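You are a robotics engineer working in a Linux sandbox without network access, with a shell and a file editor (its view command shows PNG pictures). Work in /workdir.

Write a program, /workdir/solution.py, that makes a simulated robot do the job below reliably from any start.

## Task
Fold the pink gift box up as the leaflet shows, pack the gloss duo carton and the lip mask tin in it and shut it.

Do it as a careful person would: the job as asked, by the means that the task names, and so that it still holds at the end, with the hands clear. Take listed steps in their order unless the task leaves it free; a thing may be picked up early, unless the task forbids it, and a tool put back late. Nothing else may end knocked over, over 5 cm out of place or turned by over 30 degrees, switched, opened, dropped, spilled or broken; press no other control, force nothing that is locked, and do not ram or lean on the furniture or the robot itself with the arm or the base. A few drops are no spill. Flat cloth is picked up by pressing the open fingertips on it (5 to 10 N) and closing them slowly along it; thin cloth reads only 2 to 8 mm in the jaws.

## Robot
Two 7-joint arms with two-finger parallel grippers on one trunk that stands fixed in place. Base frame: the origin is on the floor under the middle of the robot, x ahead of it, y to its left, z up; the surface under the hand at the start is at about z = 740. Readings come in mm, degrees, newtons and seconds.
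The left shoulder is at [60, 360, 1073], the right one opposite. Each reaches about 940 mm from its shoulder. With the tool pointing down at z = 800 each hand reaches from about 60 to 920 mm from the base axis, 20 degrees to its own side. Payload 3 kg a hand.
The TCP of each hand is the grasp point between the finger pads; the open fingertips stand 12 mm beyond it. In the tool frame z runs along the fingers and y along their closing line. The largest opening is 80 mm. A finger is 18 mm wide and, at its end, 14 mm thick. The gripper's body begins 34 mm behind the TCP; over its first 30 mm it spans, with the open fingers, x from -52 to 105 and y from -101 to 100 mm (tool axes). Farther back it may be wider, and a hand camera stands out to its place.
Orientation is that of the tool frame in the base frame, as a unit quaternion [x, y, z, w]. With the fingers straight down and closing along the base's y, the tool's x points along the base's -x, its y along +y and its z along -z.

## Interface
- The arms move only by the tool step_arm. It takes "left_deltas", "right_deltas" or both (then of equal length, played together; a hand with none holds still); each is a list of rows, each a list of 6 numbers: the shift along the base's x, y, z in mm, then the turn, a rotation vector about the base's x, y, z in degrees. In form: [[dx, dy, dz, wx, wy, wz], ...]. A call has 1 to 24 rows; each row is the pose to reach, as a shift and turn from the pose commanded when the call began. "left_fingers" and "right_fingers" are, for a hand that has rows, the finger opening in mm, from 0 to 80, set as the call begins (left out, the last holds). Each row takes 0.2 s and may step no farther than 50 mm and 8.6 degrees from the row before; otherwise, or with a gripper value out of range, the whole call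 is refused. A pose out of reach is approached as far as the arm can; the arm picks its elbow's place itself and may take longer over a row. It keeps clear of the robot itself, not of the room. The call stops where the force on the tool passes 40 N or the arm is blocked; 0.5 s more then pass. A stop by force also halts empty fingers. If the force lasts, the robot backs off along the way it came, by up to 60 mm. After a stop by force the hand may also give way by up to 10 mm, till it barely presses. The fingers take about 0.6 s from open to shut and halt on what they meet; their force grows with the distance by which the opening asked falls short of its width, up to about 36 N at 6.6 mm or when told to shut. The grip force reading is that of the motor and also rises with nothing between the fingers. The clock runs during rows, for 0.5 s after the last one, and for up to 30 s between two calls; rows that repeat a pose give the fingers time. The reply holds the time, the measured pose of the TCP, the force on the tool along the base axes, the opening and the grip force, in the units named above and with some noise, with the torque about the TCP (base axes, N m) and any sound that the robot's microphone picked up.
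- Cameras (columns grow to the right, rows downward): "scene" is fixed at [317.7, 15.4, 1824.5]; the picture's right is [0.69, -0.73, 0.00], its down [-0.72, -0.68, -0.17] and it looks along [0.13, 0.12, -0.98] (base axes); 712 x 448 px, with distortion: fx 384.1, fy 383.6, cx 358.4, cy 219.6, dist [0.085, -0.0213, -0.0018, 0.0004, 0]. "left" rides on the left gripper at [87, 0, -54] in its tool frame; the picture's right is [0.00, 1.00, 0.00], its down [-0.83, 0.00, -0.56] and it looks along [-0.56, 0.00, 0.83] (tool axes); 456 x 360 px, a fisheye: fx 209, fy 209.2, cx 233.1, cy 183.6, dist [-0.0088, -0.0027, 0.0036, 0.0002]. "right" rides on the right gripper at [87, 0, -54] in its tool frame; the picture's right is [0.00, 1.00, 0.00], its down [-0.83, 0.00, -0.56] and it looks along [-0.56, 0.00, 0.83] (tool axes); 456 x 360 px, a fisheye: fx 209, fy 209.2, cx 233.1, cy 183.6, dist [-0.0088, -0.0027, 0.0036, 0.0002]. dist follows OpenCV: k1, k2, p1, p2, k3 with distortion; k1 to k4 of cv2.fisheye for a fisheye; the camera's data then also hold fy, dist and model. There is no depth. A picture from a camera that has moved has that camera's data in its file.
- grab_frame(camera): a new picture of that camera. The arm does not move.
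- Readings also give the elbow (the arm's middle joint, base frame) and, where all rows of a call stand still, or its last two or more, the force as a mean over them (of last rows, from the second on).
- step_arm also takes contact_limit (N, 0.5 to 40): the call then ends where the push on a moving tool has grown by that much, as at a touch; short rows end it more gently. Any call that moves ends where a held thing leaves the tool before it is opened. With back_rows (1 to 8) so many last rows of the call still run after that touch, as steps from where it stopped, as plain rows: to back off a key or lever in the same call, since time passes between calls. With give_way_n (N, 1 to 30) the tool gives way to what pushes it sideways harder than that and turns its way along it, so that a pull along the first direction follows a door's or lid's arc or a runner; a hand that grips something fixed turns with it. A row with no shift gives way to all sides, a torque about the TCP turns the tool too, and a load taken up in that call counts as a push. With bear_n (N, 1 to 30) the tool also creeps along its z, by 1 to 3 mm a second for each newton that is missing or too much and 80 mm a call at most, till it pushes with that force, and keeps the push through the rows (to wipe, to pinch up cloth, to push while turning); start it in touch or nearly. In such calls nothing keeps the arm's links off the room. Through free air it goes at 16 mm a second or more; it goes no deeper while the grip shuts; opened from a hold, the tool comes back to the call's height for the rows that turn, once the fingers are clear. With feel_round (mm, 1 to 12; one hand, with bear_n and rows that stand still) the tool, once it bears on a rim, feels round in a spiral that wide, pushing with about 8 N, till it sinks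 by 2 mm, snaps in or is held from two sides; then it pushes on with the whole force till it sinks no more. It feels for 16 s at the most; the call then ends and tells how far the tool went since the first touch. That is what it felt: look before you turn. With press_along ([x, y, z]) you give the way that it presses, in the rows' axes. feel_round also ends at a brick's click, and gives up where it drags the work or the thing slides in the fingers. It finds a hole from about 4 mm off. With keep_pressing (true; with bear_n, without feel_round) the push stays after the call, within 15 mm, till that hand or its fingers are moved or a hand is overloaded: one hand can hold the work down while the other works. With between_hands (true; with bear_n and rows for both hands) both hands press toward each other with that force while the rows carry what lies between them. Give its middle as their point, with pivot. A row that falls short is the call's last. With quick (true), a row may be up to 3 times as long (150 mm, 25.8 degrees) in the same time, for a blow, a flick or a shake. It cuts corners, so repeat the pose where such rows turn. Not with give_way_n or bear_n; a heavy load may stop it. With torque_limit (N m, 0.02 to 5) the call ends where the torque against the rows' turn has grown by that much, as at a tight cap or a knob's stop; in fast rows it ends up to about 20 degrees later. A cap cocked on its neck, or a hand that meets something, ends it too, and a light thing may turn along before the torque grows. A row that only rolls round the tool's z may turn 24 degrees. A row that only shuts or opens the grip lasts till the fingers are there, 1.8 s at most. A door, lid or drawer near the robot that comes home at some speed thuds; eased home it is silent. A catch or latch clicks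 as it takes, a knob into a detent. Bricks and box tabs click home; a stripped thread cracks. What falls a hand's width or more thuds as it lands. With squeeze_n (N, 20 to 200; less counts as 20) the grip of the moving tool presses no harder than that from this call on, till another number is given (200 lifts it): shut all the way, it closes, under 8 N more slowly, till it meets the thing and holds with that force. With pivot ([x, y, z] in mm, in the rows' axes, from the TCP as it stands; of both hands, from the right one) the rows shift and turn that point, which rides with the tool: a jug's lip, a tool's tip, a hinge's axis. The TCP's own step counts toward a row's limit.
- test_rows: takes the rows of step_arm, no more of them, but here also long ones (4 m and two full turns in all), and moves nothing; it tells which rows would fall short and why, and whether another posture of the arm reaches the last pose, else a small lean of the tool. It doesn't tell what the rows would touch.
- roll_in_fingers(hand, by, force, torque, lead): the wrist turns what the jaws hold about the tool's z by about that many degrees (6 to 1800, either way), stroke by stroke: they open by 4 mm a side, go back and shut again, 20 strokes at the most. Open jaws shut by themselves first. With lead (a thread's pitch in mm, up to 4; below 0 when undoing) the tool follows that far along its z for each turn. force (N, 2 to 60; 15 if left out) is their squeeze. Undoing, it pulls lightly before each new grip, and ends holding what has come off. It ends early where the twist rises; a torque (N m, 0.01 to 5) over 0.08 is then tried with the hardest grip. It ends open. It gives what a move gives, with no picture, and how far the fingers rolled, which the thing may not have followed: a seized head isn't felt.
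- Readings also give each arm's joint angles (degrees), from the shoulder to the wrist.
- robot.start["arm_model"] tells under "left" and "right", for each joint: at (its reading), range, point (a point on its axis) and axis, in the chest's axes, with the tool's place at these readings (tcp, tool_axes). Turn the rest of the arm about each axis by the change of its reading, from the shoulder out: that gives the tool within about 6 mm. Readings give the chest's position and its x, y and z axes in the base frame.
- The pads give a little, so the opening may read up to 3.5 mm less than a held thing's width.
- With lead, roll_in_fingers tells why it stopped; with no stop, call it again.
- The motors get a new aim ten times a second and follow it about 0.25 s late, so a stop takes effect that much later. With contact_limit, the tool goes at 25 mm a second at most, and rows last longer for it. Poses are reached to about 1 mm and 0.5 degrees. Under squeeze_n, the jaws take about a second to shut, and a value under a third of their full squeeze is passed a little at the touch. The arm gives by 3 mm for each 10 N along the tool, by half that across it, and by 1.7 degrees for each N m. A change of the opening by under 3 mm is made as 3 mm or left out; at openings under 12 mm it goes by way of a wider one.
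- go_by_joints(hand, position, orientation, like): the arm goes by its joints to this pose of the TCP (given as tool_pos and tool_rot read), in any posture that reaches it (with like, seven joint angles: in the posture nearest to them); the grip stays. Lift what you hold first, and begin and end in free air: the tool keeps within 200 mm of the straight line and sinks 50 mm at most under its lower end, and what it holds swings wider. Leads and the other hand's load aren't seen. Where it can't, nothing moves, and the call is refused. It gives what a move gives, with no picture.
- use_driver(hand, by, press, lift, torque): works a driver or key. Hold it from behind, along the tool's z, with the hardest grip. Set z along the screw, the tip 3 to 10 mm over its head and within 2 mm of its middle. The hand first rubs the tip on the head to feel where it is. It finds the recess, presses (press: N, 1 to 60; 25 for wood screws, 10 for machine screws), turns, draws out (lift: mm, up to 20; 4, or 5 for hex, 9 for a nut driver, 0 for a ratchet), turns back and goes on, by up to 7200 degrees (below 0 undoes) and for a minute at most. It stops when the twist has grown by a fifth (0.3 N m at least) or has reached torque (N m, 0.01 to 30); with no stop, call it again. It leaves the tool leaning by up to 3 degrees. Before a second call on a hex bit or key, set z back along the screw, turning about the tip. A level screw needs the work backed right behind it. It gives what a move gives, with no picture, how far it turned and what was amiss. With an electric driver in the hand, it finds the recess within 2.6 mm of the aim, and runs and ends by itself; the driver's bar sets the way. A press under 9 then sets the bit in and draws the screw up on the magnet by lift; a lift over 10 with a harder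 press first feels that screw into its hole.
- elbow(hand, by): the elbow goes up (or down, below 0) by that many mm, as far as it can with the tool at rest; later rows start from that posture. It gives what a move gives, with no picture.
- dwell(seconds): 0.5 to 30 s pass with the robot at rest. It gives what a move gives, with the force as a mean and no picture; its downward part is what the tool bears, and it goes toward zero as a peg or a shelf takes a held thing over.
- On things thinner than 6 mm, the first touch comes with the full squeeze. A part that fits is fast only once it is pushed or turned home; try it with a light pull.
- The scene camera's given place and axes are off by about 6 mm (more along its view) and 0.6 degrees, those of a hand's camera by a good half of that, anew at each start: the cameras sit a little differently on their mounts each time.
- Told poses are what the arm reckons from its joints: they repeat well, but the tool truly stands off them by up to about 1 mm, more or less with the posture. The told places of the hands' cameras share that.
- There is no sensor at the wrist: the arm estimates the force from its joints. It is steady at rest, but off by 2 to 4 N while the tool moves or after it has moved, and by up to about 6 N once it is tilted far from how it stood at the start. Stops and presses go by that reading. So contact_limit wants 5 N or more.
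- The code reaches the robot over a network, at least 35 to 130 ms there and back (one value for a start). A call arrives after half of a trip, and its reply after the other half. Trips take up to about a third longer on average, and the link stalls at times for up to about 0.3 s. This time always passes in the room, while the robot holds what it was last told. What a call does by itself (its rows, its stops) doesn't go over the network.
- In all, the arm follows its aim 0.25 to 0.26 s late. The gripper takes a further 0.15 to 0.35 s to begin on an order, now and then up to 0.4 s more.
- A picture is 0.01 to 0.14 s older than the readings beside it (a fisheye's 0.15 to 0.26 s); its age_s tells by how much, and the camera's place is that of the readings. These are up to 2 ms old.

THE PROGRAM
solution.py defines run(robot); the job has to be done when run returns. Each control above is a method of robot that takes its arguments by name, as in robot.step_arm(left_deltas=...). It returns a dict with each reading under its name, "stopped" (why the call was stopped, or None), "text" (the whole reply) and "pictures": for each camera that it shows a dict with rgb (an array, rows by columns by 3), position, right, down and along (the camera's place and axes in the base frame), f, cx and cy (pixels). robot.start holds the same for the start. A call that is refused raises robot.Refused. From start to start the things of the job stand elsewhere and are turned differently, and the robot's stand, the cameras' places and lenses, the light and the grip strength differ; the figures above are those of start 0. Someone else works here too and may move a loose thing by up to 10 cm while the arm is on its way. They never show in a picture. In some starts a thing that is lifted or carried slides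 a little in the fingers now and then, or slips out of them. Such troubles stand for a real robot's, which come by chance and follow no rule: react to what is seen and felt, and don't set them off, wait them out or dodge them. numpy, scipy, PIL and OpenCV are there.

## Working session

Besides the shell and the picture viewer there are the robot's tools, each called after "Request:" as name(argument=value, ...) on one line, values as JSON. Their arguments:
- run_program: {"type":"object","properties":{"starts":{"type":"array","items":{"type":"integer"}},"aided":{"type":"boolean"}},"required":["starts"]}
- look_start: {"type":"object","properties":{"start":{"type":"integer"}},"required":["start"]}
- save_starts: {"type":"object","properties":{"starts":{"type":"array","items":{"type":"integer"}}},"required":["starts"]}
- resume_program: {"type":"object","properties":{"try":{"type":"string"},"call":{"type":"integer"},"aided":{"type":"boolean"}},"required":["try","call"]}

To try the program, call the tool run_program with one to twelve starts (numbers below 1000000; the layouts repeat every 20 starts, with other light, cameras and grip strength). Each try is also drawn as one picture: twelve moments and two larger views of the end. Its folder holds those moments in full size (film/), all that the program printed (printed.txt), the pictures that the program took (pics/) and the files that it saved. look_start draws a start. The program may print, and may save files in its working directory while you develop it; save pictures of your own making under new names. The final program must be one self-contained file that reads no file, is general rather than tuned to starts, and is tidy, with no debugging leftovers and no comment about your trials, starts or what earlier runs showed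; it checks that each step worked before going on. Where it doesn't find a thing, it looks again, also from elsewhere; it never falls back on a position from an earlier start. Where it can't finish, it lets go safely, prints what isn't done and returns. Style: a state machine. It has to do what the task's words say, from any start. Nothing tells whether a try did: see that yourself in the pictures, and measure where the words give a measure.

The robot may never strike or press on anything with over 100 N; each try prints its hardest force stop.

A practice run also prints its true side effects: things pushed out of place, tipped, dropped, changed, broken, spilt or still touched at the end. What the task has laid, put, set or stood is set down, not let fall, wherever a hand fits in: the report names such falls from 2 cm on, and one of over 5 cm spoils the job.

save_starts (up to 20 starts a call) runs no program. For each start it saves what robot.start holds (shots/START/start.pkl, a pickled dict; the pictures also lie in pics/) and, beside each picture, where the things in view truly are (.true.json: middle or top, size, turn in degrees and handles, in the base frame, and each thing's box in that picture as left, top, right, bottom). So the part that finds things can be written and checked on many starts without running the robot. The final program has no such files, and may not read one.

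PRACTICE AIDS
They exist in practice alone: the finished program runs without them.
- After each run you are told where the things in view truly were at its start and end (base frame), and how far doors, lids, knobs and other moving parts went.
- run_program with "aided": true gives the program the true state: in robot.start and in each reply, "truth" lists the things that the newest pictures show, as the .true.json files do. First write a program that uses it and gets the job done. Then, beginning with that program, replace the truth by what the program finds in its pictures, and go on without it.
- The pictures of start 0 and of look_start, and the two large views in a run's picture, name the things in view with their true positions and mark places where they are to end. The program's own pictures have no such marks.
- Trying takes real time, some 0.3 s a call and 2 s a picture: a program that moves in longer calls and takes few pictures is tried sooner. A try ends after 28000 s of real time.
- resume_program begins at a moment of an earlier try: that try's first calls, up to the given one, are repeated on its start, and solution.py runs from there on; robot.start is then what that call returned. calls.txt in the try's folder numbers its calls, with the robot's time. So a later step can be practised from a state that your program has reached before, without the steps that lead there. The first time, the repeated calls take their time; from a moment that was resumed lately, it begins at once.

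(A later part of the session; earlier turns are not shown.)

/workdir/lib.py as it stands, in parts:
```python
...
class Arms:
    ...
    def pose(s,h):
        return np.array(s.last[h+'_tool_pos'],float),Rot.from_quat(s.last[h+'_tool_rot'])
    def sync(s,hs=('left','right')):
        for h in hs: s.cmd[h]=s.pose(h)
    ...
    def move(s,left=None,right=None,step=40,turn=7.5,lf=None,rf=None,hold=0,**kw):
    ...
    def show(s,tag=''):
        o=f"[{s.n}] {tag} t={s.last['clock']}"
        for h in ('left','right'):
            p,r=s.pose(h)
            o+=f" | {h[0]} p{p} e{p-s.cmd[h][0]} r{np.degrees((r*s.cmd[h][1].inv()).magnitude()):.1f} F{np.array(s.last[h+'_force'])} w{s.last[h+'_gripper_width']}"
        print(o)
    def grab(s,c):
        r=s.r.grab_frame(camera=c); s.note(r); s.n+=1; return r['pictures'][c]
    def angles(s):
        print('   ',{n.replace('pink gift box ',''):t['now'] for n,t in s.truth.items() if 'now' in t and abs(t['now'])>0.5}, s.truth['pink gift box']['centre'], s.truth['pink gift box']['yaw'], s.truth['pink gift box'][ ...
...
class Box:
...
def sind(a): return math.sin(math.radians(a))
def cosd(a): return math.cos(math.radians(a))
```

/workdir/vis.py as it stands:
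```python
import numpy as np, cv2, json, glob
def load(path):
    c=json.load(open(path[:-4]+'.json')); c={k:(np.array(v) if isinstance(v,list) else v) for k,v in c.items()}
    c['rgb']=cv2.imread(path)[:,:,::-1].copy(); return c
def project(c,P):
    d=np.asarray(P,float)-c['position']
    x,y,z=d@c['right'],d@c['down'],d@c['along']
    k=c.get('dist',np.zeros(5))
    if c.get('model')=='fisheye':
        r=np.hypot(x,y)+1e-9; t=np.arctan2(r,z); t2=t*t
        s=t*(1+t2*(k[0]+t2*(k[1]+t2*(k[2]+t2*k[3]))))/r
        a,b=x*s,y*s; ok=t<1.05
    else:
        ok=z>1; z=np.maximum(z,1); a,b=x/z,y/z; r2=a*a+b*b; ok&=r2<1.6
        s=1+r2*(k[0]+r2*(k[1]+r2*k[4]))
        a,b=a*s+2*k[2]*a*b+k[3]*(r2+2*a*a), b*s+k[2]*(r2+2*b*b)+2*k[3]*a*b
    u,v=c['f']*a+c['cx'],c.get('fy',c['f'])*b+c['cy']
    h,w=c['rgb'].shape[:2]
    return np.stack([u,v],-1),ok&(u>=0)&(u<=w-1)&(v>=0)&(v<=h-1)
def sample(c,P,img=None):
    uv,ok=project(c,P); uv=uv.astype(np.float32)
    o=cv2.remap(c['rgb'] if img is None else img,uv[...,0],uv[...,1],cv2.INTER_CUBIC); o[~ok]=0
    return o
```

Request:
run_program(starts=[0], aided=true)

```text
start 0: the program ran to its end; ended at 88 s after 32 calls; force stops 1, the hardest at 40 N; side effects: gift box is still touched; picture: runs/010_start0/film.png
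truly, at the start (base frame, mm): pink gift box middle [541.0, 72.0, 741.0], turned 180.0 degrees; gloss duo carton middle [520.0, 392.0, 749.0], turned 59.0 degrees; pink gift box inside top [541.0, 70.0, 743.0], turned 180.0 degrees; lip mask tin middle [532.0, -317.0, 749.0], turned -88.0 degrees; pink gift box left lid wing middle [645.0, -135.0, 741.0], turned to 0.0 degrees (shut 90.0, open 0.0); pink gift box lid flap middle [541.0, -226.0, 741.0], turned to 0.0 degrees (shut 90.0, open 0.0); pink gift box lid middle [541.0, -132.0, 741.0], turned to 0.0 degrees (shut 90.0, open 0.0); pink gift box left back ear middle [655.0, -32.0, 741.0], turned to 0.0 degrees (shut 90.0, open 0.0); pink gift box back wall middle [541.0, -33.0, 741.0], turned to -0.0 degrees (shut 90.0, open 0.0); pink gift box inner wall middle [541.0, 227.0, 741.0], turned to 0.0 degrees (shut 90.0, open 0.0); pink gift box wall top middle [541.0, 202.0, 741.0], turned to -0.0 degrees (shut 90.0, open 0.0); pink gift box right lid wing middle [437.0, -134.0, 741.0], turned to 0.0 degrees (shut 90.0, open 0.0); pink gift box front wall middle [541.0, 176.0, 741.0], turned to -0.0 degrees (shut 90.0, open 0.0); pink gift box left front ear middle [655.0, 178.0, 741.0], turned to -0.0 degrees (shut 90.0, open 0.0); pink gift box left side middle [655.0, 72.0, 741.0], turned to 0.0 degrees (shut 90.0, open 0.0); pink gift box right back ear middle [427.0, -32.0, 741.0], turned to 0.0 degrees (shut 90.0, open 0.0)
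truly, at the end (base frame, mm): pink gift box middle [551.0, 72.0, 741.0], turned -179.0 degrees; gloss duo carton middle [520.0, 392.0, 749.0], turned 59.0 degrees; pink gift box inside top [551.0, 71.0, 743.0], turned -179.0 degrees; lip mask tin middle [532.0, -317.0, 749.0], turned -88.0 degrees; pink gift box right side middle [437.0, 69.0, 742.0], turned to 1.3 degrees (shut 90.0, open 0.0); pink gift box front wall middle [548.0, 177.0, 742.0], turned to 0.0 degrees (shut 90.0, open 0.0); pink gift box wall top middle [548.0, 202.0, 742.0], turned to -0.0 degrees (shut 90.0, open 0.0); pink gift box right back ear middle [440.0, -34.0, 742.0], turned to 0.0 degrees (shut 90.0, open 0.0); pink gift box inner wall middle [547.0, 228.0, 742.0], turned to -0.0 degrees (shut 90.0, open 0.0); pink gift box left side middle [665.0, 75.0, 742.0], turned to 0.0 degrees (shut 90.0, open 0.0); pink gift box left front ear middle [662.0, 182.0, 742.0], turned to 0.0 degrees (shut 90.0, open 0.0); pink gift box right front ear middle [434.0, 176.0, 742.0], turned to 0.0 degrees (shut 90.0, open 0.0); pink gift box back wall middle [554.0, -32.0, 741.0], turned to 0.0 degrees (shut 90.0, open 0.0); pink gift box left back ear middle [668.0, -28.0, 742.0], turned to 0.0 degrees (shut 90.0, open 0.0); pink gift box right lid wing middle [452.0, -136.0, 742.0], turned to 0.0 degrees (shut 90.0, open 0.0); pink gift box lid middle [556.0, -131.0, 741.0], turned to -0.0 degrees (shut 90.0, open 0.0)
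truly, parts that move: pink gift box left lid wing turns from 90 (shut) to 0 (open) degrees: 0 at the start, 0 to 0 on the way, 0 at the end; pink gift box lid flap turns from 90 (shut) to 0 (open) degrees: 0 at the start, 0 to 0 on the way, 0 at the end; pink gift box lid turns from 90 (shut) to 0 (open) degrees: 0 at the start, 0 to 0 on the way, -0 at the end; pink gift box left back ear turns from 90 (shut) to 0 (open) degrees: 0 at the start, 0 to 0 on the way, 0 at the end; pink gift box back wall turns from 90 (shut) to 0 (open) degrees: -0 at the start, -0 to -0 on the way, 0 at the end; pink gift box inner wall turns from 90 (shut) to 0 (open) degrees: 0 at the start, 0 to 0 on the way, -0 at the end; pink gift box wall top turns from 90 (shut) to 0 (open) degrees: -0 at the start, -0 to -0 on the way, -0 at the end; pink gift box right lid wing turns from 90 (shut) to 0 (open) degrees: 0 at the start, 0 to 0 on the way, 0 at the end
 commanded pose is now the measured one
7 push ang 0.1 tip [-135.2  -15.5    1. ] F [-0.9, -3.1, -0.7] L [-0.4, 1.5, 7.0] [544.0, 72.0, 741.0]
8 lift ang 1.4 tip [-116.6  -15.1    8.4] F [0.2, 0.2, -0.4] L [1.4, 0.3, 5.1] [551.0, 72.0, 741.0]
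9 lift ang 1.4 tip [-80.3 -15.3  17.1] F [1.2, -0.3, -0.3] L [0.7, 0.9, 5.4] [551.0, 72.0, 741.0]
10 lift ang 1.4 tip [-49.4 -15.4  22.4] F [1.3, -2.5, 0.3] L [0.8, 0.7, 5.4] [551.0, 72.0, 741.0]
11 lift ang 1.3 tip [-35.5 -15.2  24.7] F [-10.8, -4.1, -5.1] L [10.4, 0.6, 6.4] [551.0, 72.0, 742.0]
12 lift ang 1.3 tip [-31.2 -16.   26.8] F [-12.3, -1.2, -9.2] L [14.4, 0.0, 10.6] [551.0, 72.0, 742.0]
13 off ang 1.3 tip [-60.3 -14.3  18.6] F [2.2, -2.7, -1.7] L [1.9, 0.3, 6.1] [551.0, 72.0, 741.0]
14 off ang 1.3 tip [-139.9  -15.4    8. ] F [1.5, -2.4, 0.8] L [1.4, 0.4, 6.3] [551.0, 72.0, 741.0]
15 u-116 ang 1.3 tip [-116.1  -15.7   16.5] F [0.4, -1.2, 0.3] L [1.5, 0.2, 6.1] [551.0, 72.0, 741.0]
16 off ang 1.3 tip [-135.1  -15.7    8.4] F [1.9, -2.4, 0.4] L [1.4, 0.3, 6.3] [551.0, 72.0, 741.0]
17 u-108 ang 1.3 tip [-108.2  -15.    24.3] F [1.4, 0.2, -1.3] L [1.3, 0.3, 6.2] [551.0, 72.0, 741.0]
18 off ang 1.3 tip [-135.1  -14.9    8. ] F [1.8, -1.6, 0.1] L [1.4, 0.3, 6.4] [551.0, 72.0, 741.0]
19 u-100 ang 1.3 tip [-100.4  -15.3   30.4] F [0.2, -1.0, -1.3] L [1.3, 0.3, 6.3] [551.0, 72.0, 741.0]
20 off ang 1.3 tip [-135.1  -15.6    7.6] F [1.4, -1.8, 0.7] L [1.2, 0.3, 6.3] [551.0, 72.0, 741.0]
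21 u-92 ang 1.3 tip [-91.8 -15.4  30. ] F [1.2, -3.2, -0.8] L [1.0, 0.3, 6.6] [551.0, 72.0, 741.0]
22 off ang 1.3 tip [-134.9  -15.5    8.5] F [2.4, -1.2, -0.9] L [1.1, 0.2, 6.5] [551.0, 72.0, 741.0]
23 u-84 ang 1.3 tip [-84.3 -14.6  28.5] F [1.5, -2.2, 1.2] L [1.1, 0.2, 6.5] [551.0, 72.0, 741.0]
24 off ang 1.3 tip [-134.6  -14.8    8.5] F [0.5, -2.8, -0.6] L [1.0, 0.3, 6.4] [551.0, 72.0, 741.0]
25 u-76 ang 1.3 tip [-76.3 -14.9  25.5] F [1.4, -1.7, -1.0] L [0.9, 0.3, 6.4] [551.0, 72.0, 741.0]
26 off ang 1.3 tip [-135.3  -15.6    8. ] F [2.1, -1.4, -3.6] L [1.0, 0.3, 6.1] [551.0, 72.0, 741.0]
27 u-68 ang 1.3 tip [-68.  -15.2  19.6] F [0.3, -1.3, 1.0] L [1.1, 0.2, 6.2] [551.0, 72.0, 741.0]
28 off ang 1.3 tip [-135.   -14.9    8. ] F [2.4, -3.4, 0.8] L [0.9, 0.3, 6.5] [551.0, 72.0, 741.0]
29 u-62 ang 1.3 tip [-62.4 -14.7  14.6] F [-0.3, -0.3, -1.0] L [0.8, 0.3, 6.3] [551.0, 72.0, 741.0]
30 off ang 1.3 tip [-135.4  -15.1    8.5] F [0.4, -2.0, 0.0] L [0.9, 0.2, 6.5] [551.0, 72.0, 741.0]
    {'right side': 1.3} [551.0, 72.0, 741.0] -179.0 0
```

```bash
cd /workdir; head -5 runs/010_start0/printed.txt | cut -c1-300; head -9 runs/010_start0/calls.txt
```

```text
6 at ang 0.0 tip [-139.3  -15.3    1. ] F [-1.5, -1.5, 2.2] L [-4.3, 0.6, 27.4] [541.0, 72.0, 741.0]
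  # 7 ['stopped in row 4 (left hand): the force on the tool passed its limit at 40 N (the readings are from after the stop); the commanded pose is now the measured one']
STOP stopped in row 4 (left hand): the force on the tool passed its limit at 40 N (the readings are from after the stop); the commanded pose is now the measured one
7 push ang 0.1 tip [-135.2  -15.5    1. ] F [-0.9, -3.1, -0.7] L [-0.4, 1.5, 7.0] [544.0, 72.0, 741.0]
8 lift ang 1.4 tip [-116.6  -15.1    8.4] F [0.2, 0.2, -0.4] L [1.4, 0.3, 5.1] [551.0, 72.0, 741.0]
1 3.4 s step_arm
2 4.4 s step_arm
3 6.6 s step_arm
4 9.8 s step_arm
5 10.6 s step_arm
6 12.2 s step_arm
7 13.6 s step_arm
8 15.4 s step_arm
9 17.2 s step_arm
```

```bash
cd /workdir; cat > solution.py <<'EOF'
import sys, os
sys.path.insert(0,'/workdir')
from lib import *
def run(robot):
    A=Arms(robot); B=Box(A)
    def ang(): return A.truth['pink gift box right side']['now']
    def tip():
        p,r=A.pose('right'); return B.R.inv().apply(p+r.apply(at)-B.c)
    def rep(t):
        print(A.n,t,'ang',ang(),'tip',tip(),'F',A.last['right_force'],'L',A.last['left_force'],A.truth['pink gift box']['centre'])
    hz=(0,-sind(45),-cosd(45)); hx=(0,0,1)
    A.move(left=B.tip((20,45,80),hz,hx),right=B.tip((-160,-20,80)),lf=0,rf=80)
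    A.move(left=B.tip((20,45,14),hz,hx))
    A.move(left=[A.cmd['left']]*8,bear_n=20,keep_pressing=True,press_along=[0,0,-1])
    at=(0,40,12)
    T=lambda u,z,tilt=2:B.tip((u,-15,z),(sind(tilt),0,-cosd(tilt)),(0,-1,0),at)
    A.move(right=T(-150,40))
    A.move(right=T(-143,6)); A.move(right=T(-139,0),step=2,hold=1); rep('at')
    A.move(right=T(-129,0),step=2,hold=1); rep('push')
    for a,th,R in ((5,14,38),(10,28,37),(20,35,37),(30,35,37),(40,35,37),(50,35,37)):
        A.move(right=T(-91-R*cosd(a),44*sind(a),th),step=1.5,turn=3); rep(f'a{a}')
    B=Box(A)
    A.move(right=T(-145,12,20),step=4,hold=1); rep('off')
    for u,z in ((-116,16),(-108,24),(-100,30),(-92,30),(-84,28),(-76,25),(-68,20),(-62,14)):
        A.move(right=[T(-125,10),T(u,z)],step=4,hold=1); rep(f'u{u}')
        A.move(right=[T(u-15,z),T(-135,8)],step=6,hold=1); rep('off')
    robot.dwell(seconds=10); A.grab('right'); A.angles()
EOF
```

```text
(no output)
```

Request:
run_program(starts=[0], aided=true)

```text
start 0: the program ran to its end; ended at 90 s after 32 calls; force stops 0; side effects: gift box is still touched; picture: runs/011_start0/film.png
truly, at the start (base frame, mm): pink gift box middle [541.0, 72.0, 741.0], turned 180.0 degrees; gloss duo carton middle [520.0, 392.0, 749.0], turned 59.0 degrees; pink gift box inside top [541.0, 70.0, 743.0], turned 180.0 degrees; lip mask tin middle [532.0, -317.0, 749.0], turned -88.0 degrees; pink gift box left lid wing middle [645.0, -135.0, 741.0], turned to 0.0 degrees (shut 90.0, open 0.0); pink gift box lid flap middle [541.0, -226.0, 741.0], turned to 0.0 degrees (shut 90.0, open 0.0); pink gift box lid middle [541.0, -132.0, 741.0], turned to 0.0 degrees (shut 90.0, open 0.0); pink gift box left back ear middle [655.0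, -32.0, 741.0], turned to 0.0 degrees (shut 90.0, open 0.0); pink gift box back wall middle [541.0, -33.0, 741.0], turned to -0.0 degrees (shut 90.0, open 0.0); pink gift box inner wall middle [541.0, 227.0, 741.0], turned to 0.0 degrees (shut 90.0, open 0.0); pink gift box wall top middle [541.0, 202.0, 741.0], turned to -0.0 degrees (shut 90.0, open 0.0); pink gift box right lid wing middle [437.0, -134.0, 741.0], turned to 0.0 degrees (shut 90.0, open 0.0); pink gift box front wall middle [541.0, 176.0, 741.0], turned to -0.0 degrees (shut 90.0, open 0.0); pink gift box left front ear middle [655.0, 178.0, 741.0], turned to -0.0 degrees (shut 90.0, open 0.0); pink gift box left side middle [655.0, 72.0, 741.0], turned to 0.0 degrees (shut 90.0, open 0.0); pink gift box right back ear middle [427.0, -32.0, 741.0], turned to 0.0 degrees (shut 90.0, open 0.0)
truly, at the end (base frame, mm): pink gift box middle [545.0, 72.0, 741.0], turned -179.0 degrees; gloss duo carton middle [520.0, 392.0, 749.0], turned 59.0 degrees; pink gift box inside top [545.0, 70.0, 743.0], turned -179.0 degrees; lip mask tin middle [532.0, -317.0, 749.0], turned -88.0 degrees; pink gift box right side middle [431.0, 71.0, 742.0], turned to 0.5 degrees (shut 90.0, open 0.0); pink gift box front wall middle [544.0, 176.0, 742.0], turned to 0.0 degrees (shut 90.0, open 0.0); pink gift box wall top middle [544.0, 202.0, 742.0], turned to -0.0 degrees (shut 90.0, open 0.0); pink gift box right back ear middle [432.0, -33.0, 742.0], turned to 0.0 degrees (shut 90.0, open 0.0); pink gift box inner wall middle [544.0, 228.0, 742.0], turned to -0.0 degrees (shut 90.0, open 0.0); pink gift box left front ear middle [658.0, 180.0, 742.0], turned to 0.0 degrees (shut 90.0, open 0.0); pink gift box left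 side middle [659.0, 73.0, 742.0], turned to 0.1 degrees (shut 90.0, open 0.0); pink gift box right front ear middle [430.0, 177.0, 742.0], turned to 0.0 degrees (shut 90.0, open 0.0); pink gift box back wall middle [546.0, -32.0, 741.0], turned to 0.0 degrees (shut 90.0, open 0.0); pink gift box left back ear middle [660.0, -30.0, 742.0], turned to 0.0 degrees (shut 90.0, open 0.0); pink gift box right lid wing middle [443.0, -135.0, 742.0], turned to 0.0 degrees (shut 90.0, open 0.0); pink gift box lid middle [547.0, -131.0, 742.0], turned to -0.0 degrees (shut 90.0, open 0.0)
truly, parts that move: pink gift box left lid wing turns from 90 (shut) to 0 (open) degrees: 0 at the start, 0 to 0 on the way, 0 at the end; pink gift box lid flap turns from 90 (shut) to 0 (open) degrees: 0 at the start, 0 to 0 on the way, 0 at the end; pink gift box lid turns from 90 (shut) to 0 (open) degrees: 0 at the start, 0 to 0 on the way, -0 at the end; pink gift box left back ear turns from 90 (shut) to 0 (open) degrees: 0 at the start, 0 to 0 on the way, 0 at the end; pink gift box back wall turns from 90 (shut) to 0 (open) degrees: -0 at the start, -0 to -0 on the way, 0 at the end; pink gift box inner wall turns from 90 (shut) to 0 (open) degrees: 0 at the start, 0 to 0 on the way, -0 at the end; pink gift box wall top turns from 90 (shut) to 0 (open) degrees: -0 at the start, -0 to -0 on the way, -0 at the end; pink gift box right lid wing turns from 90 (shut) to 0 (open) degrees: 0 at the start, 0 to 0 on the way, 0 at the end
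0.6] [541.0, 72.0, 741.0]
7 push ang -0.0 tip [-132.2  -15.8    0.9] F [-11.3, -3.8, 4.6] L [1.9, 2.0, 19.5] [545.0, 72.0, 741.0]
8 a5 ang 3.3 tip [-132.1  -15.8    3.8] F [-6.4, -2.7, -0.7] L [1.8, 2.1, 19.9] [545.0, 72.0, 741.0]
9 a10 ang 0.6 tip [-127.1  -15.1    8. ] F [0.5, -2.8, 0.3] L [2.7, 1.3, 19.4] [545.0, 72.0, 741.0]
10 a20 ang 0.6 tip [-125.9  -15.5   14.9] F [4.5, 0.6, -0.5] L [2.2, 1.8, 20.0] [545.0, 72.0, 741.0]
11 a30 ang 0.6 tip [-123.1  -15.    22.5] F [2.1, -2.3, -1.3] L [2.4, 1.6, 19.6] [545.0, 72.0, 741.0]
12 a40 ang 0.6 tip [-119.   -15.2   28.5] F [2.5, -1.0, -0.9] L [2.5, 1.5, 19.5] [545.0, 72.0, 741.0]
13 a50 ang 0.6 tip [-114.4  -15.4   34.2] F [1.8, -2.0, -1.1] L [2.3, 1.5, 19.6] [545.0, 72.0, 741.0]
14 off ang 0.5 tip [-144.7  -15.4   11.8] F [4.1, -1.7, 0.5] L [2.5, 1.5, 19.4] [545.0, 72.0, 741.0]
15 u-116 ang 0.5 tip [-116.5  -15.4   16.3] F [1.7, -1.1, 0.8] L [2.2, 1.6, 19.7] [545.0, 72.0, 741.0]
16 off ang 0.5 tip [-135.4  -15.6    8.5] F [-2.2, -2.7, -0.1] L [2.3, 1.6, 19.7] [545.0, 72.0, 741.0]
17 u-108 ang 0.5 tip [-108.   -15.4   24.7] F [1.6, -0.6, -0.5] L [2.5, 1.3, 19.2] [545.0, 72.0, 741.0]
18 off ang 0.5 tip [-135.   -15.6    8.4] F [0.2, -0.5, -1.5] L [2.2, 1.4, 19.8] [545.0, 72.0, 741.0]
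19 u-100 ang 0.5 tip [-99.8 -15.4  30.3] F [-0.3, -1.0, -0.5] L [2.2, 1.5, 19.8] [545.0, 72.0, 741.0]
20 off ang 0.5 tip [-135.2  -15.3    8. ] F [-0.2, -3.5, 1.5] L [2.1, 1.3, 19.8] [545.0, 72.0, 741.0]
21 u-92 ang 0.5 tip [-92.3 -15.2  30.5] F [-0.4, -1.2, -3.4] L [2.2, 1.4, 19.7] [545.0, 72.0, 741.0]
22 off ang 0.5 tip [-135.   -15.7    8.3] F [1.2, -3.6, 0.8] L [2.2, 1.4, 19.9] [545.0, 72.0, 741.0]
23 u-84 ang 0.5 tip [-83.8 -15.   27.6] F [1.3, -2.2, 0.8] L [2.1, 1.3, 19.6] [545.0, 72.0, 741.0]
24 off ang 0.5 tip [-134.9  -15.3    7.9] F [0.7, -2.2, -1.4] L [2.1, 1.4, 19.9] [545.0, 72.0, 741.0]
25 u-76 ang 0.5 tip [-75.9 -15.1  25.2] F [0.1, -2.2, -1.1] L [2.0, 1.4, 19.9] [545.0, 72.0, 741.0]
26 off ang 0.5 tip [-134.4  -15.5    8.3] F [1.3, -2.1, -1.0] L [2.0, 1.4, 19.9] [545.0, 72.0, 741.0]
27 u-68 ang 0.5 tip [-68.  -15.2  20.7] F [2.6, -1.2, -1.2] L [2.0, 1.4, 19.6] [545.0, 72.0, 741.0]
28 off ang 0.5 tip [-134.6  -15.7    8. ] F [1.1, -0.6, -1.6] L [2.0, 1.3, 20.0] [545.0, 72.0, 741.0]
29 u-62 ang 0.5 tip [-62.4 -15.4  13.8] F [0.7, -0.9, 0.0] L [1.9, 1.3, 19.8] [545.0, 72.0, 741.0]
30 off ang 0.5 tip [-134.7  -15.4    8. ] F [1.5, -2.7, -1.4] L [2.0, 1.4, 20.0] [545.0, 72.0, 741.0]
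    {} [545.0, 72.0, 741.0] -179.0 0
```

```bash
cd /workdir; python3 -c "
from vis import *
ims=[]
for i in range(20):
    c=load(f'shots/{i}/pics/000_scene.png')
    s=0.27
    y,x=np.meshgrid(np.arange(800,-650,-1/s),np.arange(1150,150,-1/s))
    o=sample(c,np.stack([x,y,np.full_like(x,740)],-1))[:,:,::-1].copy()
    for X in (200,300,400,500,600,700,800):
        cv2.line(o,(0,int((1150-X)*s)),(12,int((1150-X)*s)),(0,255,255)); 
        for Y in (-400,-200,0,200,400): cv2.circle(o,(int((800-Y)*s),int((1150-X)*s)),1,(0,255,255) if (X!=300) else (0,0,255),-1)
    cv2.putText(o,str(i),(10,20),0,0.6,(0,255,255),2); ims.append(o)
cv2.imwrite('tmp/a.png',np.vstack([np.hstack(ims[j:j+4]) for j in range(0,20,4)]))
"
```

```text
(no output)
```

View /workdir/tmp/a.png

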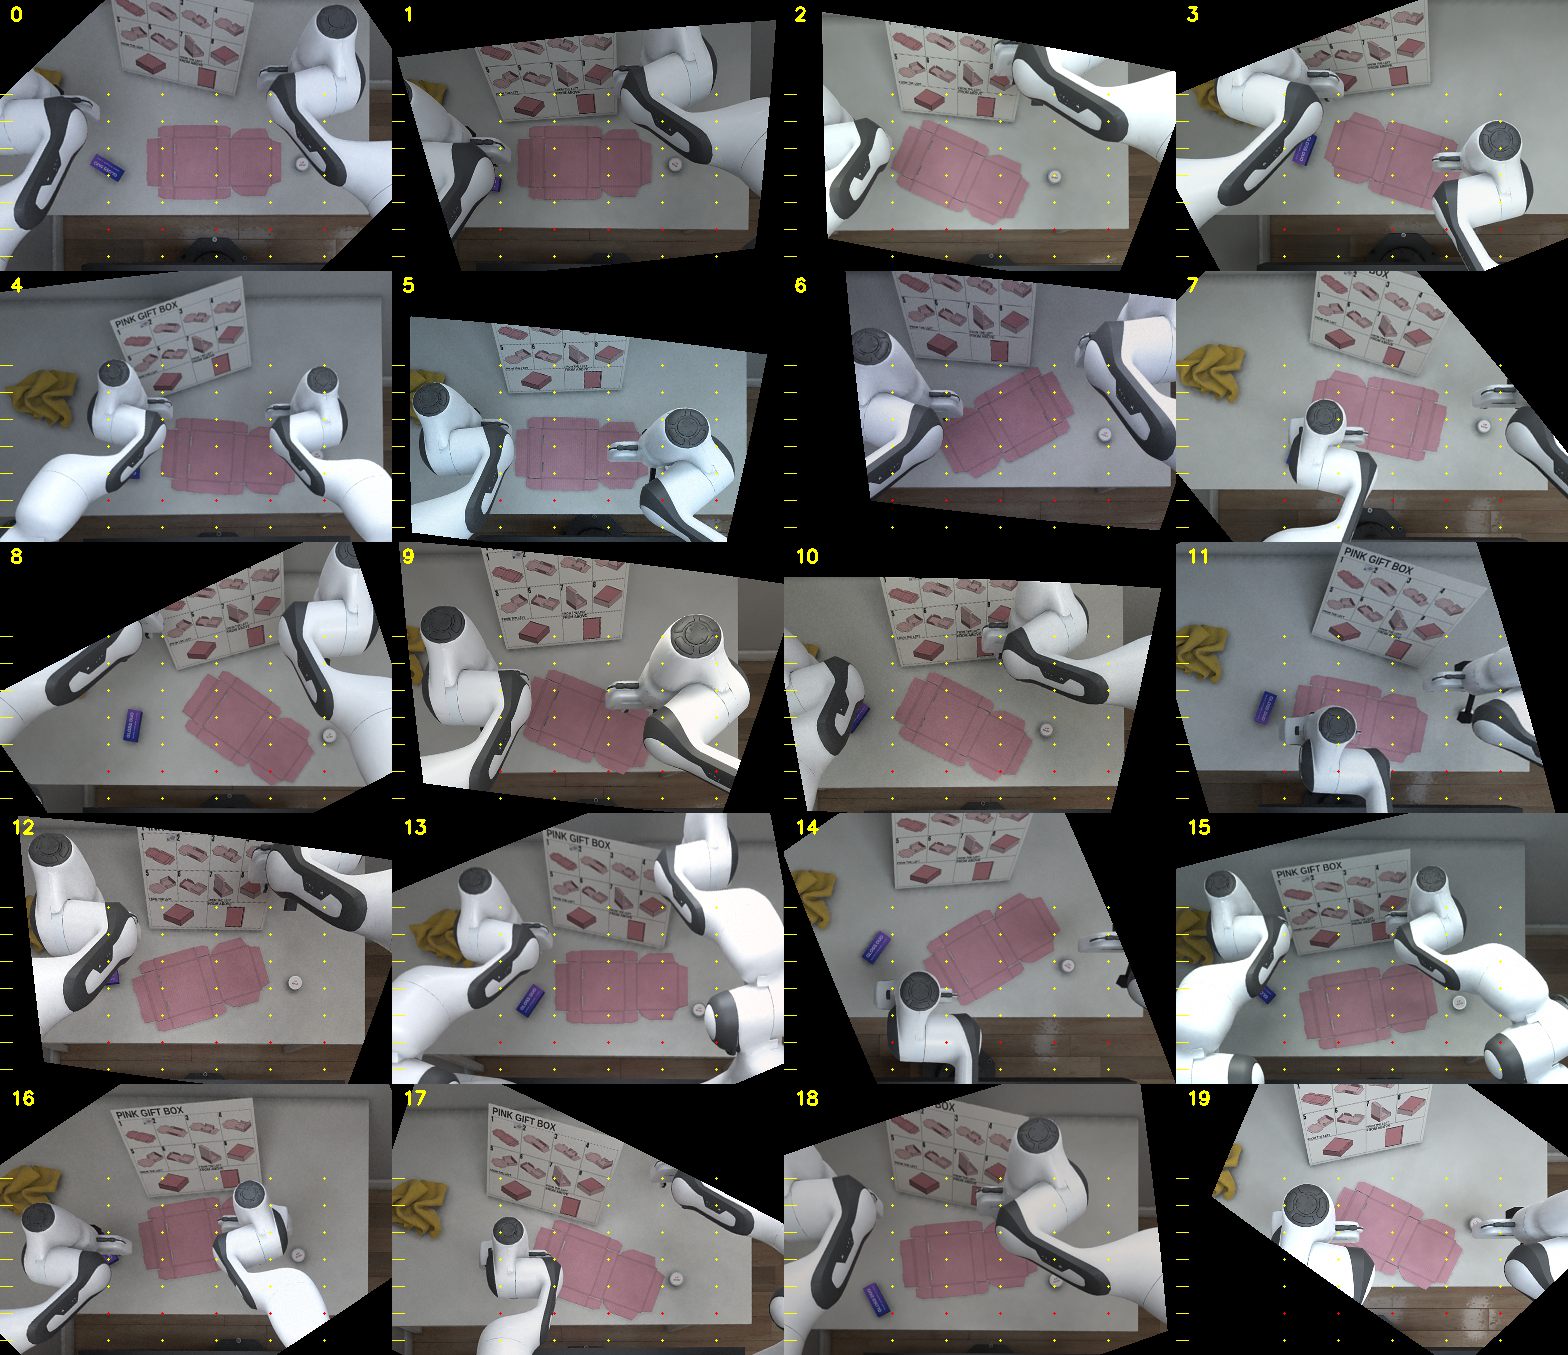

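```bash
cd /workdir; cat > solution.py <<'EOF'
import sys, os
sys.path.insert(0,'/workdir')
from lib import *
def run(robot):
    A=Arms(robot); B=Box(A)
    def ang(): return A.truth['pink gift box right side']['now']
    def tip():
        p,r=A.pose('right'); return B.R.inv().apply(p+r.apply(at)-B.c)
    def rep(t):
        print(A.n,t,'ang',ang(),'tip',tip(),'F',A.last['right_force'],'L',A.last['left_force'],A.truth['pink gift box']['centre'])
    A.move(right=B.tip((0,-60,60)),rf=80)
    A.move(right=B.tip((0,-60,8)))
    A.move(right=[A.cmd['right']]*5,bear_n=10)
    p=A.cmd['right']
    A.move(right=(p[0]+[-85,0,0],p[1]),bear_n=10,step=10); A.show(); A.angles()
    p=A.cmd['right']
    A.move(right=(p[0]+[0,0,60],p[1]),hold=1); A.sync()
    B=Box(A)
    hz=(0,-sind(45),-cosd(45)); hx=(0,0,1)
    at=(9,0,12)
    T=lambda u,z,tilt=45:B.tip((u,-25,z),(sind(tilt),0,-cosd(tilt)),(0,0,1) if tilt>1 else (1,0,0),at)
    at=(-9,0,12)
    T=lambda u,z,tilt=40:B.tip((u,-25,z),(sind(tilt),0,-cosd(tilt)),(-1,0,0),at)
    A.move(right=T(-160,60),rf=0)
    A.move(left=B.tip((20,45,80),hz,hx),lf=0)
    A.move(left=B.tip((20,45,14),hz,hx))
    A.move(left=[A.cmd['left']]*8,bear_n=15,keep_pressing=True,press_along=[0,0,-1])
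    A.move(right=T(-150,-4)); A.move(right=T(-127,-4),step=5,hold=2); rep('under')
    for z in (3,6,10,15,20,25):
        A.move(right=T(-127,z),step=2,hold=2); rep(f'z{z}')
        if z>=15:
            A.move(right=T(-127,-3),step=5,hold=1); rep('off')
    for u,z in ((-116,25),(-108,28),(-100,30),(-92,30),(-84,28),(-76,25),(-68,20),(-62,14)):
        A.move(right=[T(-120,20),T(u,z,40 if u<-95 else 20)],step=4,hold=2); rep(f'u{u}')
        A.move(right=[T(u-15,z),T(-127,12),T(-127,3)],step=6,hold=1); rep('off')
    robot.dwell(seconds=10); A.grab('right'); A.angles()
EOF
```

```text
(no output)
```

Request:
run_program(starts=[0], aided=true)

```text
start 0: the program ran to its end; ended at 104 s after 38 calls; force stops 1, the hardest at 40 N; side effects: gift box is still touched; gift box right side is still touched; picture: runs/012_start0/film.png
truly, at the start (base frame, mm): pink gift box middle [541.0, 72.0, 741.0], turned 180.0 degrees; gloss duo carton middle [520.0, 392.0, 749.0], turned 59.0 degrees; pink gift box inside top [541.0, 70.0, 743.0], turned 180.0 degrees; lip mask tin middle [532.0, -317.0, 749.0], turned -88.0 degrees; pink gift box left lid wing middle [645.0, -135.0, 741.0], turned to 0.0 degrees (shut 90.0, open 0.0); pink gift box lid flap middle [541.0, -226.0, 741.0], turned to 0.0 degrees (shut 90.0, open 0.0); pink gift box lid middle [541.0, -132.0, 741.0], turned to 0.0 degrees (shut 90.0, open 0.0); pink gift box left back ear middle [655.0, -32.0, 741.0], turned to 0.0 degrees (shut 90.0, open 0.0); pink gift box back wall middle [541.0, -33.0, 741.0], turned to -0.0 degrees (shut 90.0, open 0.0); pink gift box inner wall middle [541.0, 227.0, 741.0], turned to 0.0 degrees (shut 90.0, open 0.0); pink gift box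 wall top middle [541.0, 202.0, 741.0], turned to -0.0 degrees (shut 90.0, open 0.0); pink gift box right lid wing middle [437.0, -134.0, 741.0], turned to 0.0 degrees (shut 90.0, open 0.0); pink gift box front wall middle [541.0, 176.0, 741.0], turned to -0.0 degrees (shut 90.0, open 0.0); pink gift box left front ear middle [655.0, 178.0, 741.0], turned to -0.0 degrees (shut 90.0, open 0.0); pink gift box left side middle [655.0, 72.0, 741.0], turned to 0.0 degrees (shut 90.0, open 0.0); pink gift box right back ear middle [427.0, -32.0, 741.0], turned to 0.0 degrees (shut 90.0, open 0.0)
truly, at the end (base frame, mm): pink gift box middle [463.0, 64.0, 743.0], turned 176.0 degrees; gloss duo carton middle [520.0, 392.0, 749.0], turned 59.0 degrees; pink gift box inside top [462.0, 62.0, 745.0], turned 176.0 degrees; lip mask tin middle [532.0, -317.0, 749.0], turned -88.0 degrees; pink gift box right side middle [349.0, 72.0, 741.0], turned to -8.2 degrees (shut 90.0, open 0.0); pink gift box front wall middle [470.0, 168.0, 744.0], turned to 0.0 degrees (shut 90.0, open 0.0); pink gift box wall top middle [472.0, 194.0, 745.0], turned to -0.0 degrees (shut 90.0, open 0.0); pink gift box right back ear middle [342.0, -32.0, 742.0], turned to 2.7 degrees (shut 90.0, open 0.0); pink gift box left front ear middle [584.0, 162.0, 744.0], turned to 0.2 degrees (shut 90.0, open 0.0); pink gift box inner wall middle [473.0, 219.0, 745.0], turned to -0.0 degrees (shut 90.0, open 0.0); pink gift box left side middle [576.0, 56.0, 742.0], turned to 1.1 degrees (shut 90.0, open 0.0); pink gift box right front ear middle [356.0, 178.0, 743.0], turned to 1.7 degrees (shut 90.0, open 0.0); pink gift box back wall middle [455.0, -40.0, 743.0], turned to 0.7 degrees (shut 90.0,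 open 0.0); pink gift box right lid wing middle [344.0, -135.0, 744.0], turned to 0.1 degrees (shut 90.0, open 0.0); pink gift box left back ear middle [569.0, -48.0, 742.0], turned to 0.5 degrees (shut 90.0, open 0.0); pink gift box lid middle [448.0, -139.0, 743.0], turned to 0.0 degrees (shut 90.0, open 0.0)
truly, parts that move: pink gift box left lid wing turns from 90 (shut) to 0 (open) degrees: 0 at the start, 0 to 0.1 on the way, 0.1 at the end; pink gift box lid flap turns from 90 (shut) to 0 (open) degrees: 0 at the start, 0 to 0 on the way, 0 at the end; pink gift box lid turns from 90 (shut) to 0 (open) degrees: 0 at the start, -0.1 to 0 on the way, 0 at the end; pink gift box left back ear turns from 90 (shut) to 0 (open) degrees: 0 at the start, 0 to 0.5 on the way, 0.5 at the end; pink gift box back wall turns from 90 (shut) to 0 (open) degrees: -0 at the start, -0.1 to 0.7 on the way, 0.7 at the end; pink gift box inner wall turns from 90 (shut) to 0 (open) degrees: 0 at the start, 0 to 0 on the way, -0 at the end; pink gift box wall top turns from 90 (shut) to 0 (open) degrees: -0 at the start, -0 to -0 on the way, -0 at the end; pink gift box right lid wing turns from 90 (shut) to 0 (open) degrees: 0 at the start, 0 to 0.2 on the way, 0.1 at the end
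he readings are from after the stop); the commanded pose is now the measured one']
STOP stopped in row 5 (right hand): the force on the tool passed its limit at 40 N (the readings are from after the stop); the commanded pose is now the measured one
16 off ang 8.5 tip [-128.3  -23.9    3. ] F [2.7, -2.6, -0.2] L [0.1, 0.4, 2.7] [484.0, 74.0, 742.0]
17 z20 ang 15.9 tip [-127.5  -25.3   18.5] F [3.1, -3.1, -3.1] L [-0.6, -0.5, 9.5] [485.0, 73.0, 745.0]
18 off ang 7.6 tip [-127.   -25.5    4.1] F [-0.7, -3.8, 20.8] L [-0.4, 0.4, 2.8] [487.0, 74.0, 741.0]
19 z25 ang 6.6 tip [-127.2  -26.    24.8] F [2.4, -1.4, -0.1] L [0.3, 0.7, 3.4] [488.0, 74.0, 741.0]
20 off ang 4.1 tip [-127.5  -25.5    3.7] F [2.2, -3.3, 20.1] L [0.2, 0.5, 2.9] [488.0, 74.0, 741.0]
21 u-116 ang 6.3 tip [-116.   -25.6   24.1] F [2.4, -2.9, -2.0] L [0.2, 0.7, 3.2] [491.0, 74.0, 741.0]
22 off ang 6.3 tip [-128.   -25.7    3.3] F [-0.2, -3.2, 3.9] L [0.0, 0.7, 3.3] [492.0, 74.0, 741.0]
23 u-108 ang 6.3 tip [-107.9  -25.5   27.6] F [1.8, 0.0, -1.7] L [0.0, 0.5, 3.2] [492.0, 74.0, 741.0]
24 off ang 6.3 tip [-127.2  -25.6    4. ] F [2.9, -1.7, 3.9] L [0.0, 0.6, 3.1] [492.0, 74.0, 741.0]
25 u-100 ang 6.3 tip [-100.3  -25.6   29.7] F [3.8, -3.3, 0.7] L [0.0, 0.6, 3.2] [492.0, 73.0, 741.0]
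26 off ang 6.3 tip [-126.9  -25.3    4.3] F [1.5, -1.6, 3.8] L [0.1, 0.6, 3.1] [492.0, 73.0, 741.0]
27 u-92 ang 6.3 tip [-91.6 -25.5  29.7] F [2.6, -2.1, 1.4] L [0.2, 0.6, 2.9] [493.0, 73.0, 741.0]
28 off ang 6.3 tip [-127.6  -25.6    3.7] F [0.8, -2.4, 1.9] L [1.2, 0.6, 2.7] [493.0, 72.0, 741.0]
29 u-84 ang 6.3 tip [-84.2 -25.5  27.9] F [0.7, -1.6, -2.0] L [1.1, 0.1, 2.7] [494.0, 72.0, 741.0]
30 off ang 6.3 tip [-127.7  -25.6    3.4] F [1.0, -1.9, 3.3] L [0.9, 0.1, 3.1] [494.0, 72.0, 741.0]
31 u-76 ang 6.3 tip [-76.  -26.2  24.7] F [2.1, -2.1, -1.0] L [0.9, 0.6, 2.4] [495.0, 71.0, 741.0]
32 off ang 5.6 tip [-127.   -26.     4.3] F [1.3, -4.1, 4.3] L [0.4, 0.6, 2.4] [496.0, 71.0, 741.0]
33 u-68 ang 5.6 tip [-67.9 -25.9  19.5] F [2.5, -0.9, -0.2] L [0.4, 0.5, 2.0] [497.0, 70.0, 741.0]
34 off ang 4.3 tip [-127.5  -25.6    3.7] F [0.2, -2.0, 4.0] L [0.2, 0.9, 1.8] [496.0, 70.0, 741.0]
35 u-62 ang 4.3 tip [-61.5 -25.3  14. ] F [2.9, -0.7, -0.3] L [0.0, 0.4, 2.3] [497.0, 69.0, 741.0]
36 off ang -7.7 tip [-124.8  -24.8   13.4] F [8.9, -3.6, 29.9] L [0.8, 1.0, 7.5] [463.0, 64.0, 743.0]
    {'back wall': 0.7, 'left side': 1.1, 'right back ear': 2.7, 'right side': -8.2, 'right front ear': 1.7} [463.0, 64.0, 743.0] 176.0 1
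```

```bash
cd /workdir; cat $(ls -d runs/* | tail -1)/printed.txt | cut -c1-200 | head -8
```

```text
[4]  t=7.4 | l p[ 584.2  380.7 1069.2] e[ 0.  -0.3  0.1] r0.0 F[-0.2  0.2  0.3] w80.1 | r p[459.2  12.  755.5] e[0. 0. 0.] r0.0 F[ 6.4 -2.  12.4] w80.1
    {} [480.0, 73.0, 741.0] 180.0 0
11 under ang 0.7 tip [-131.4  -24.5   -3.4] F [-9.4, -5.6, -0.9] L [-0.2, 0.0, 16.0] [481.0, 73.0, 741.0]
12 z3 ang 7.8 tip [-129.3  -25.3    2.2] F [-3.4, -1.9, -3.2] L [1.8, -0.5, 15.4] [482.0, 73.0, 741.0]
13 z6 ang 10.9 tip [-128.6  -25.7    4.6] F [-0.5, -3.4, -2.1] L [2.1, -0.4, 15.5] [483.0, 73.0, 741.0]
14 z10 ang 16.3 tip [-127.7  -25.7    8.7] F [-1.8, -2.6, -5.2] L [2.1, -0.3, 15.6] [483.0, 73.0, 742.0]
15 z15 ang 21.4 tip [-127.2  -25.3   13.9] F [0.5, -2.6, -6.3] L [1.5, 0.3, 15.1] [483.0, 73.0, 742.0]
  # 16 ['stopped in row 5 (right hand): the force on the tool passed its limit at 40 N (the readings are from after the stop); the commanded pose is now the measured one']
```

```bash
cd /workdir; cat > solution.py <<'EOF'
import sys, os
sys.path.insert(0,'/workdir')
from lib import *
def run(robot):
    A=Arms(robot); B=Box(A)
    def ang(): return A.truth['pink gift box right side']['now']
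    def tip():
        p,r=A.pose('right'); return B.R.inv().apply(p+r.apply(at)-B.c)
    def rep(t):
        print(A.n,t,'ang',ang(),'tip',tip(),'F',A.last['right_force'],'L',A.last['left_force'],A.truth['pink gift box']['centre'])
    at=(0,0,12)
    A.move(right=B.tip((0,-60,60)),rf=80)
    A.move(right=B.tip((0,-60,8)))
    A.move(right=[A.cmd['right']]*8,bear_n=10); rep('press')
    for k in range(8):
        p=A.cmd['right']; d=max(-25,452-A.truth['pink gift box']['centre'][0])
        if d>-2: break
        A.move(right=(p[0]+[d,0,0],p[1]),bear_n=10,step=5); rep('drag')
    p=A.cmd['right']
    A.move(right=(p[0]+[0,0,60],p[1]),hold=1); A.sync()
    B=Box(A)
    hz=(0,-sind(45),-cosd(45)); hx=(0,0,1)
    at=(-9,0,12)
    T=lambda u,z,tilt=40:B.tip((u,-25,z),(sind(tilt),0,-cosd(tilt)),(-1,0,0),at)
    A.move(right=T(-160,60),rf=0)
    A.move(left=B.tip((20,45,80),hz,hx),lf=0)
    A.move(left=B.tip((20,45,14),hz,hx))
    A.move(left=[A.cmd['left']]*8,bear_n=18,keep_pressing=True,press_along=[0,0,-1])
    A.move(right=T(-150,-4)); A.move(right=T(-127,-4),step=5,hold=2); rep('under')
    for z in (10,20):
        A.move(right=T(-127,z),step=2,hold=2); rep(f'z{z}')
        A.move(right=T(-127,-3),step=5,hold=1); rep('off')
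    for u,z in ((-116,22),(-108,28),(-100,30),(-92,30),(-84,28),(-76,25),(-68,20),(-62,14)):
        A.move(right=[T(-120,15),T(u,z,40 if u<-95 else 20)],step=4,hold=2); rep(f'u{u}')
        A.move(right=[T(u-15,z-5),T(-127,8)],step=6,hold=1); rep('off')
    robot.dwell(seconds=20); A.grab('right'); A.angles()
EOF
```

```text
(no output)
```

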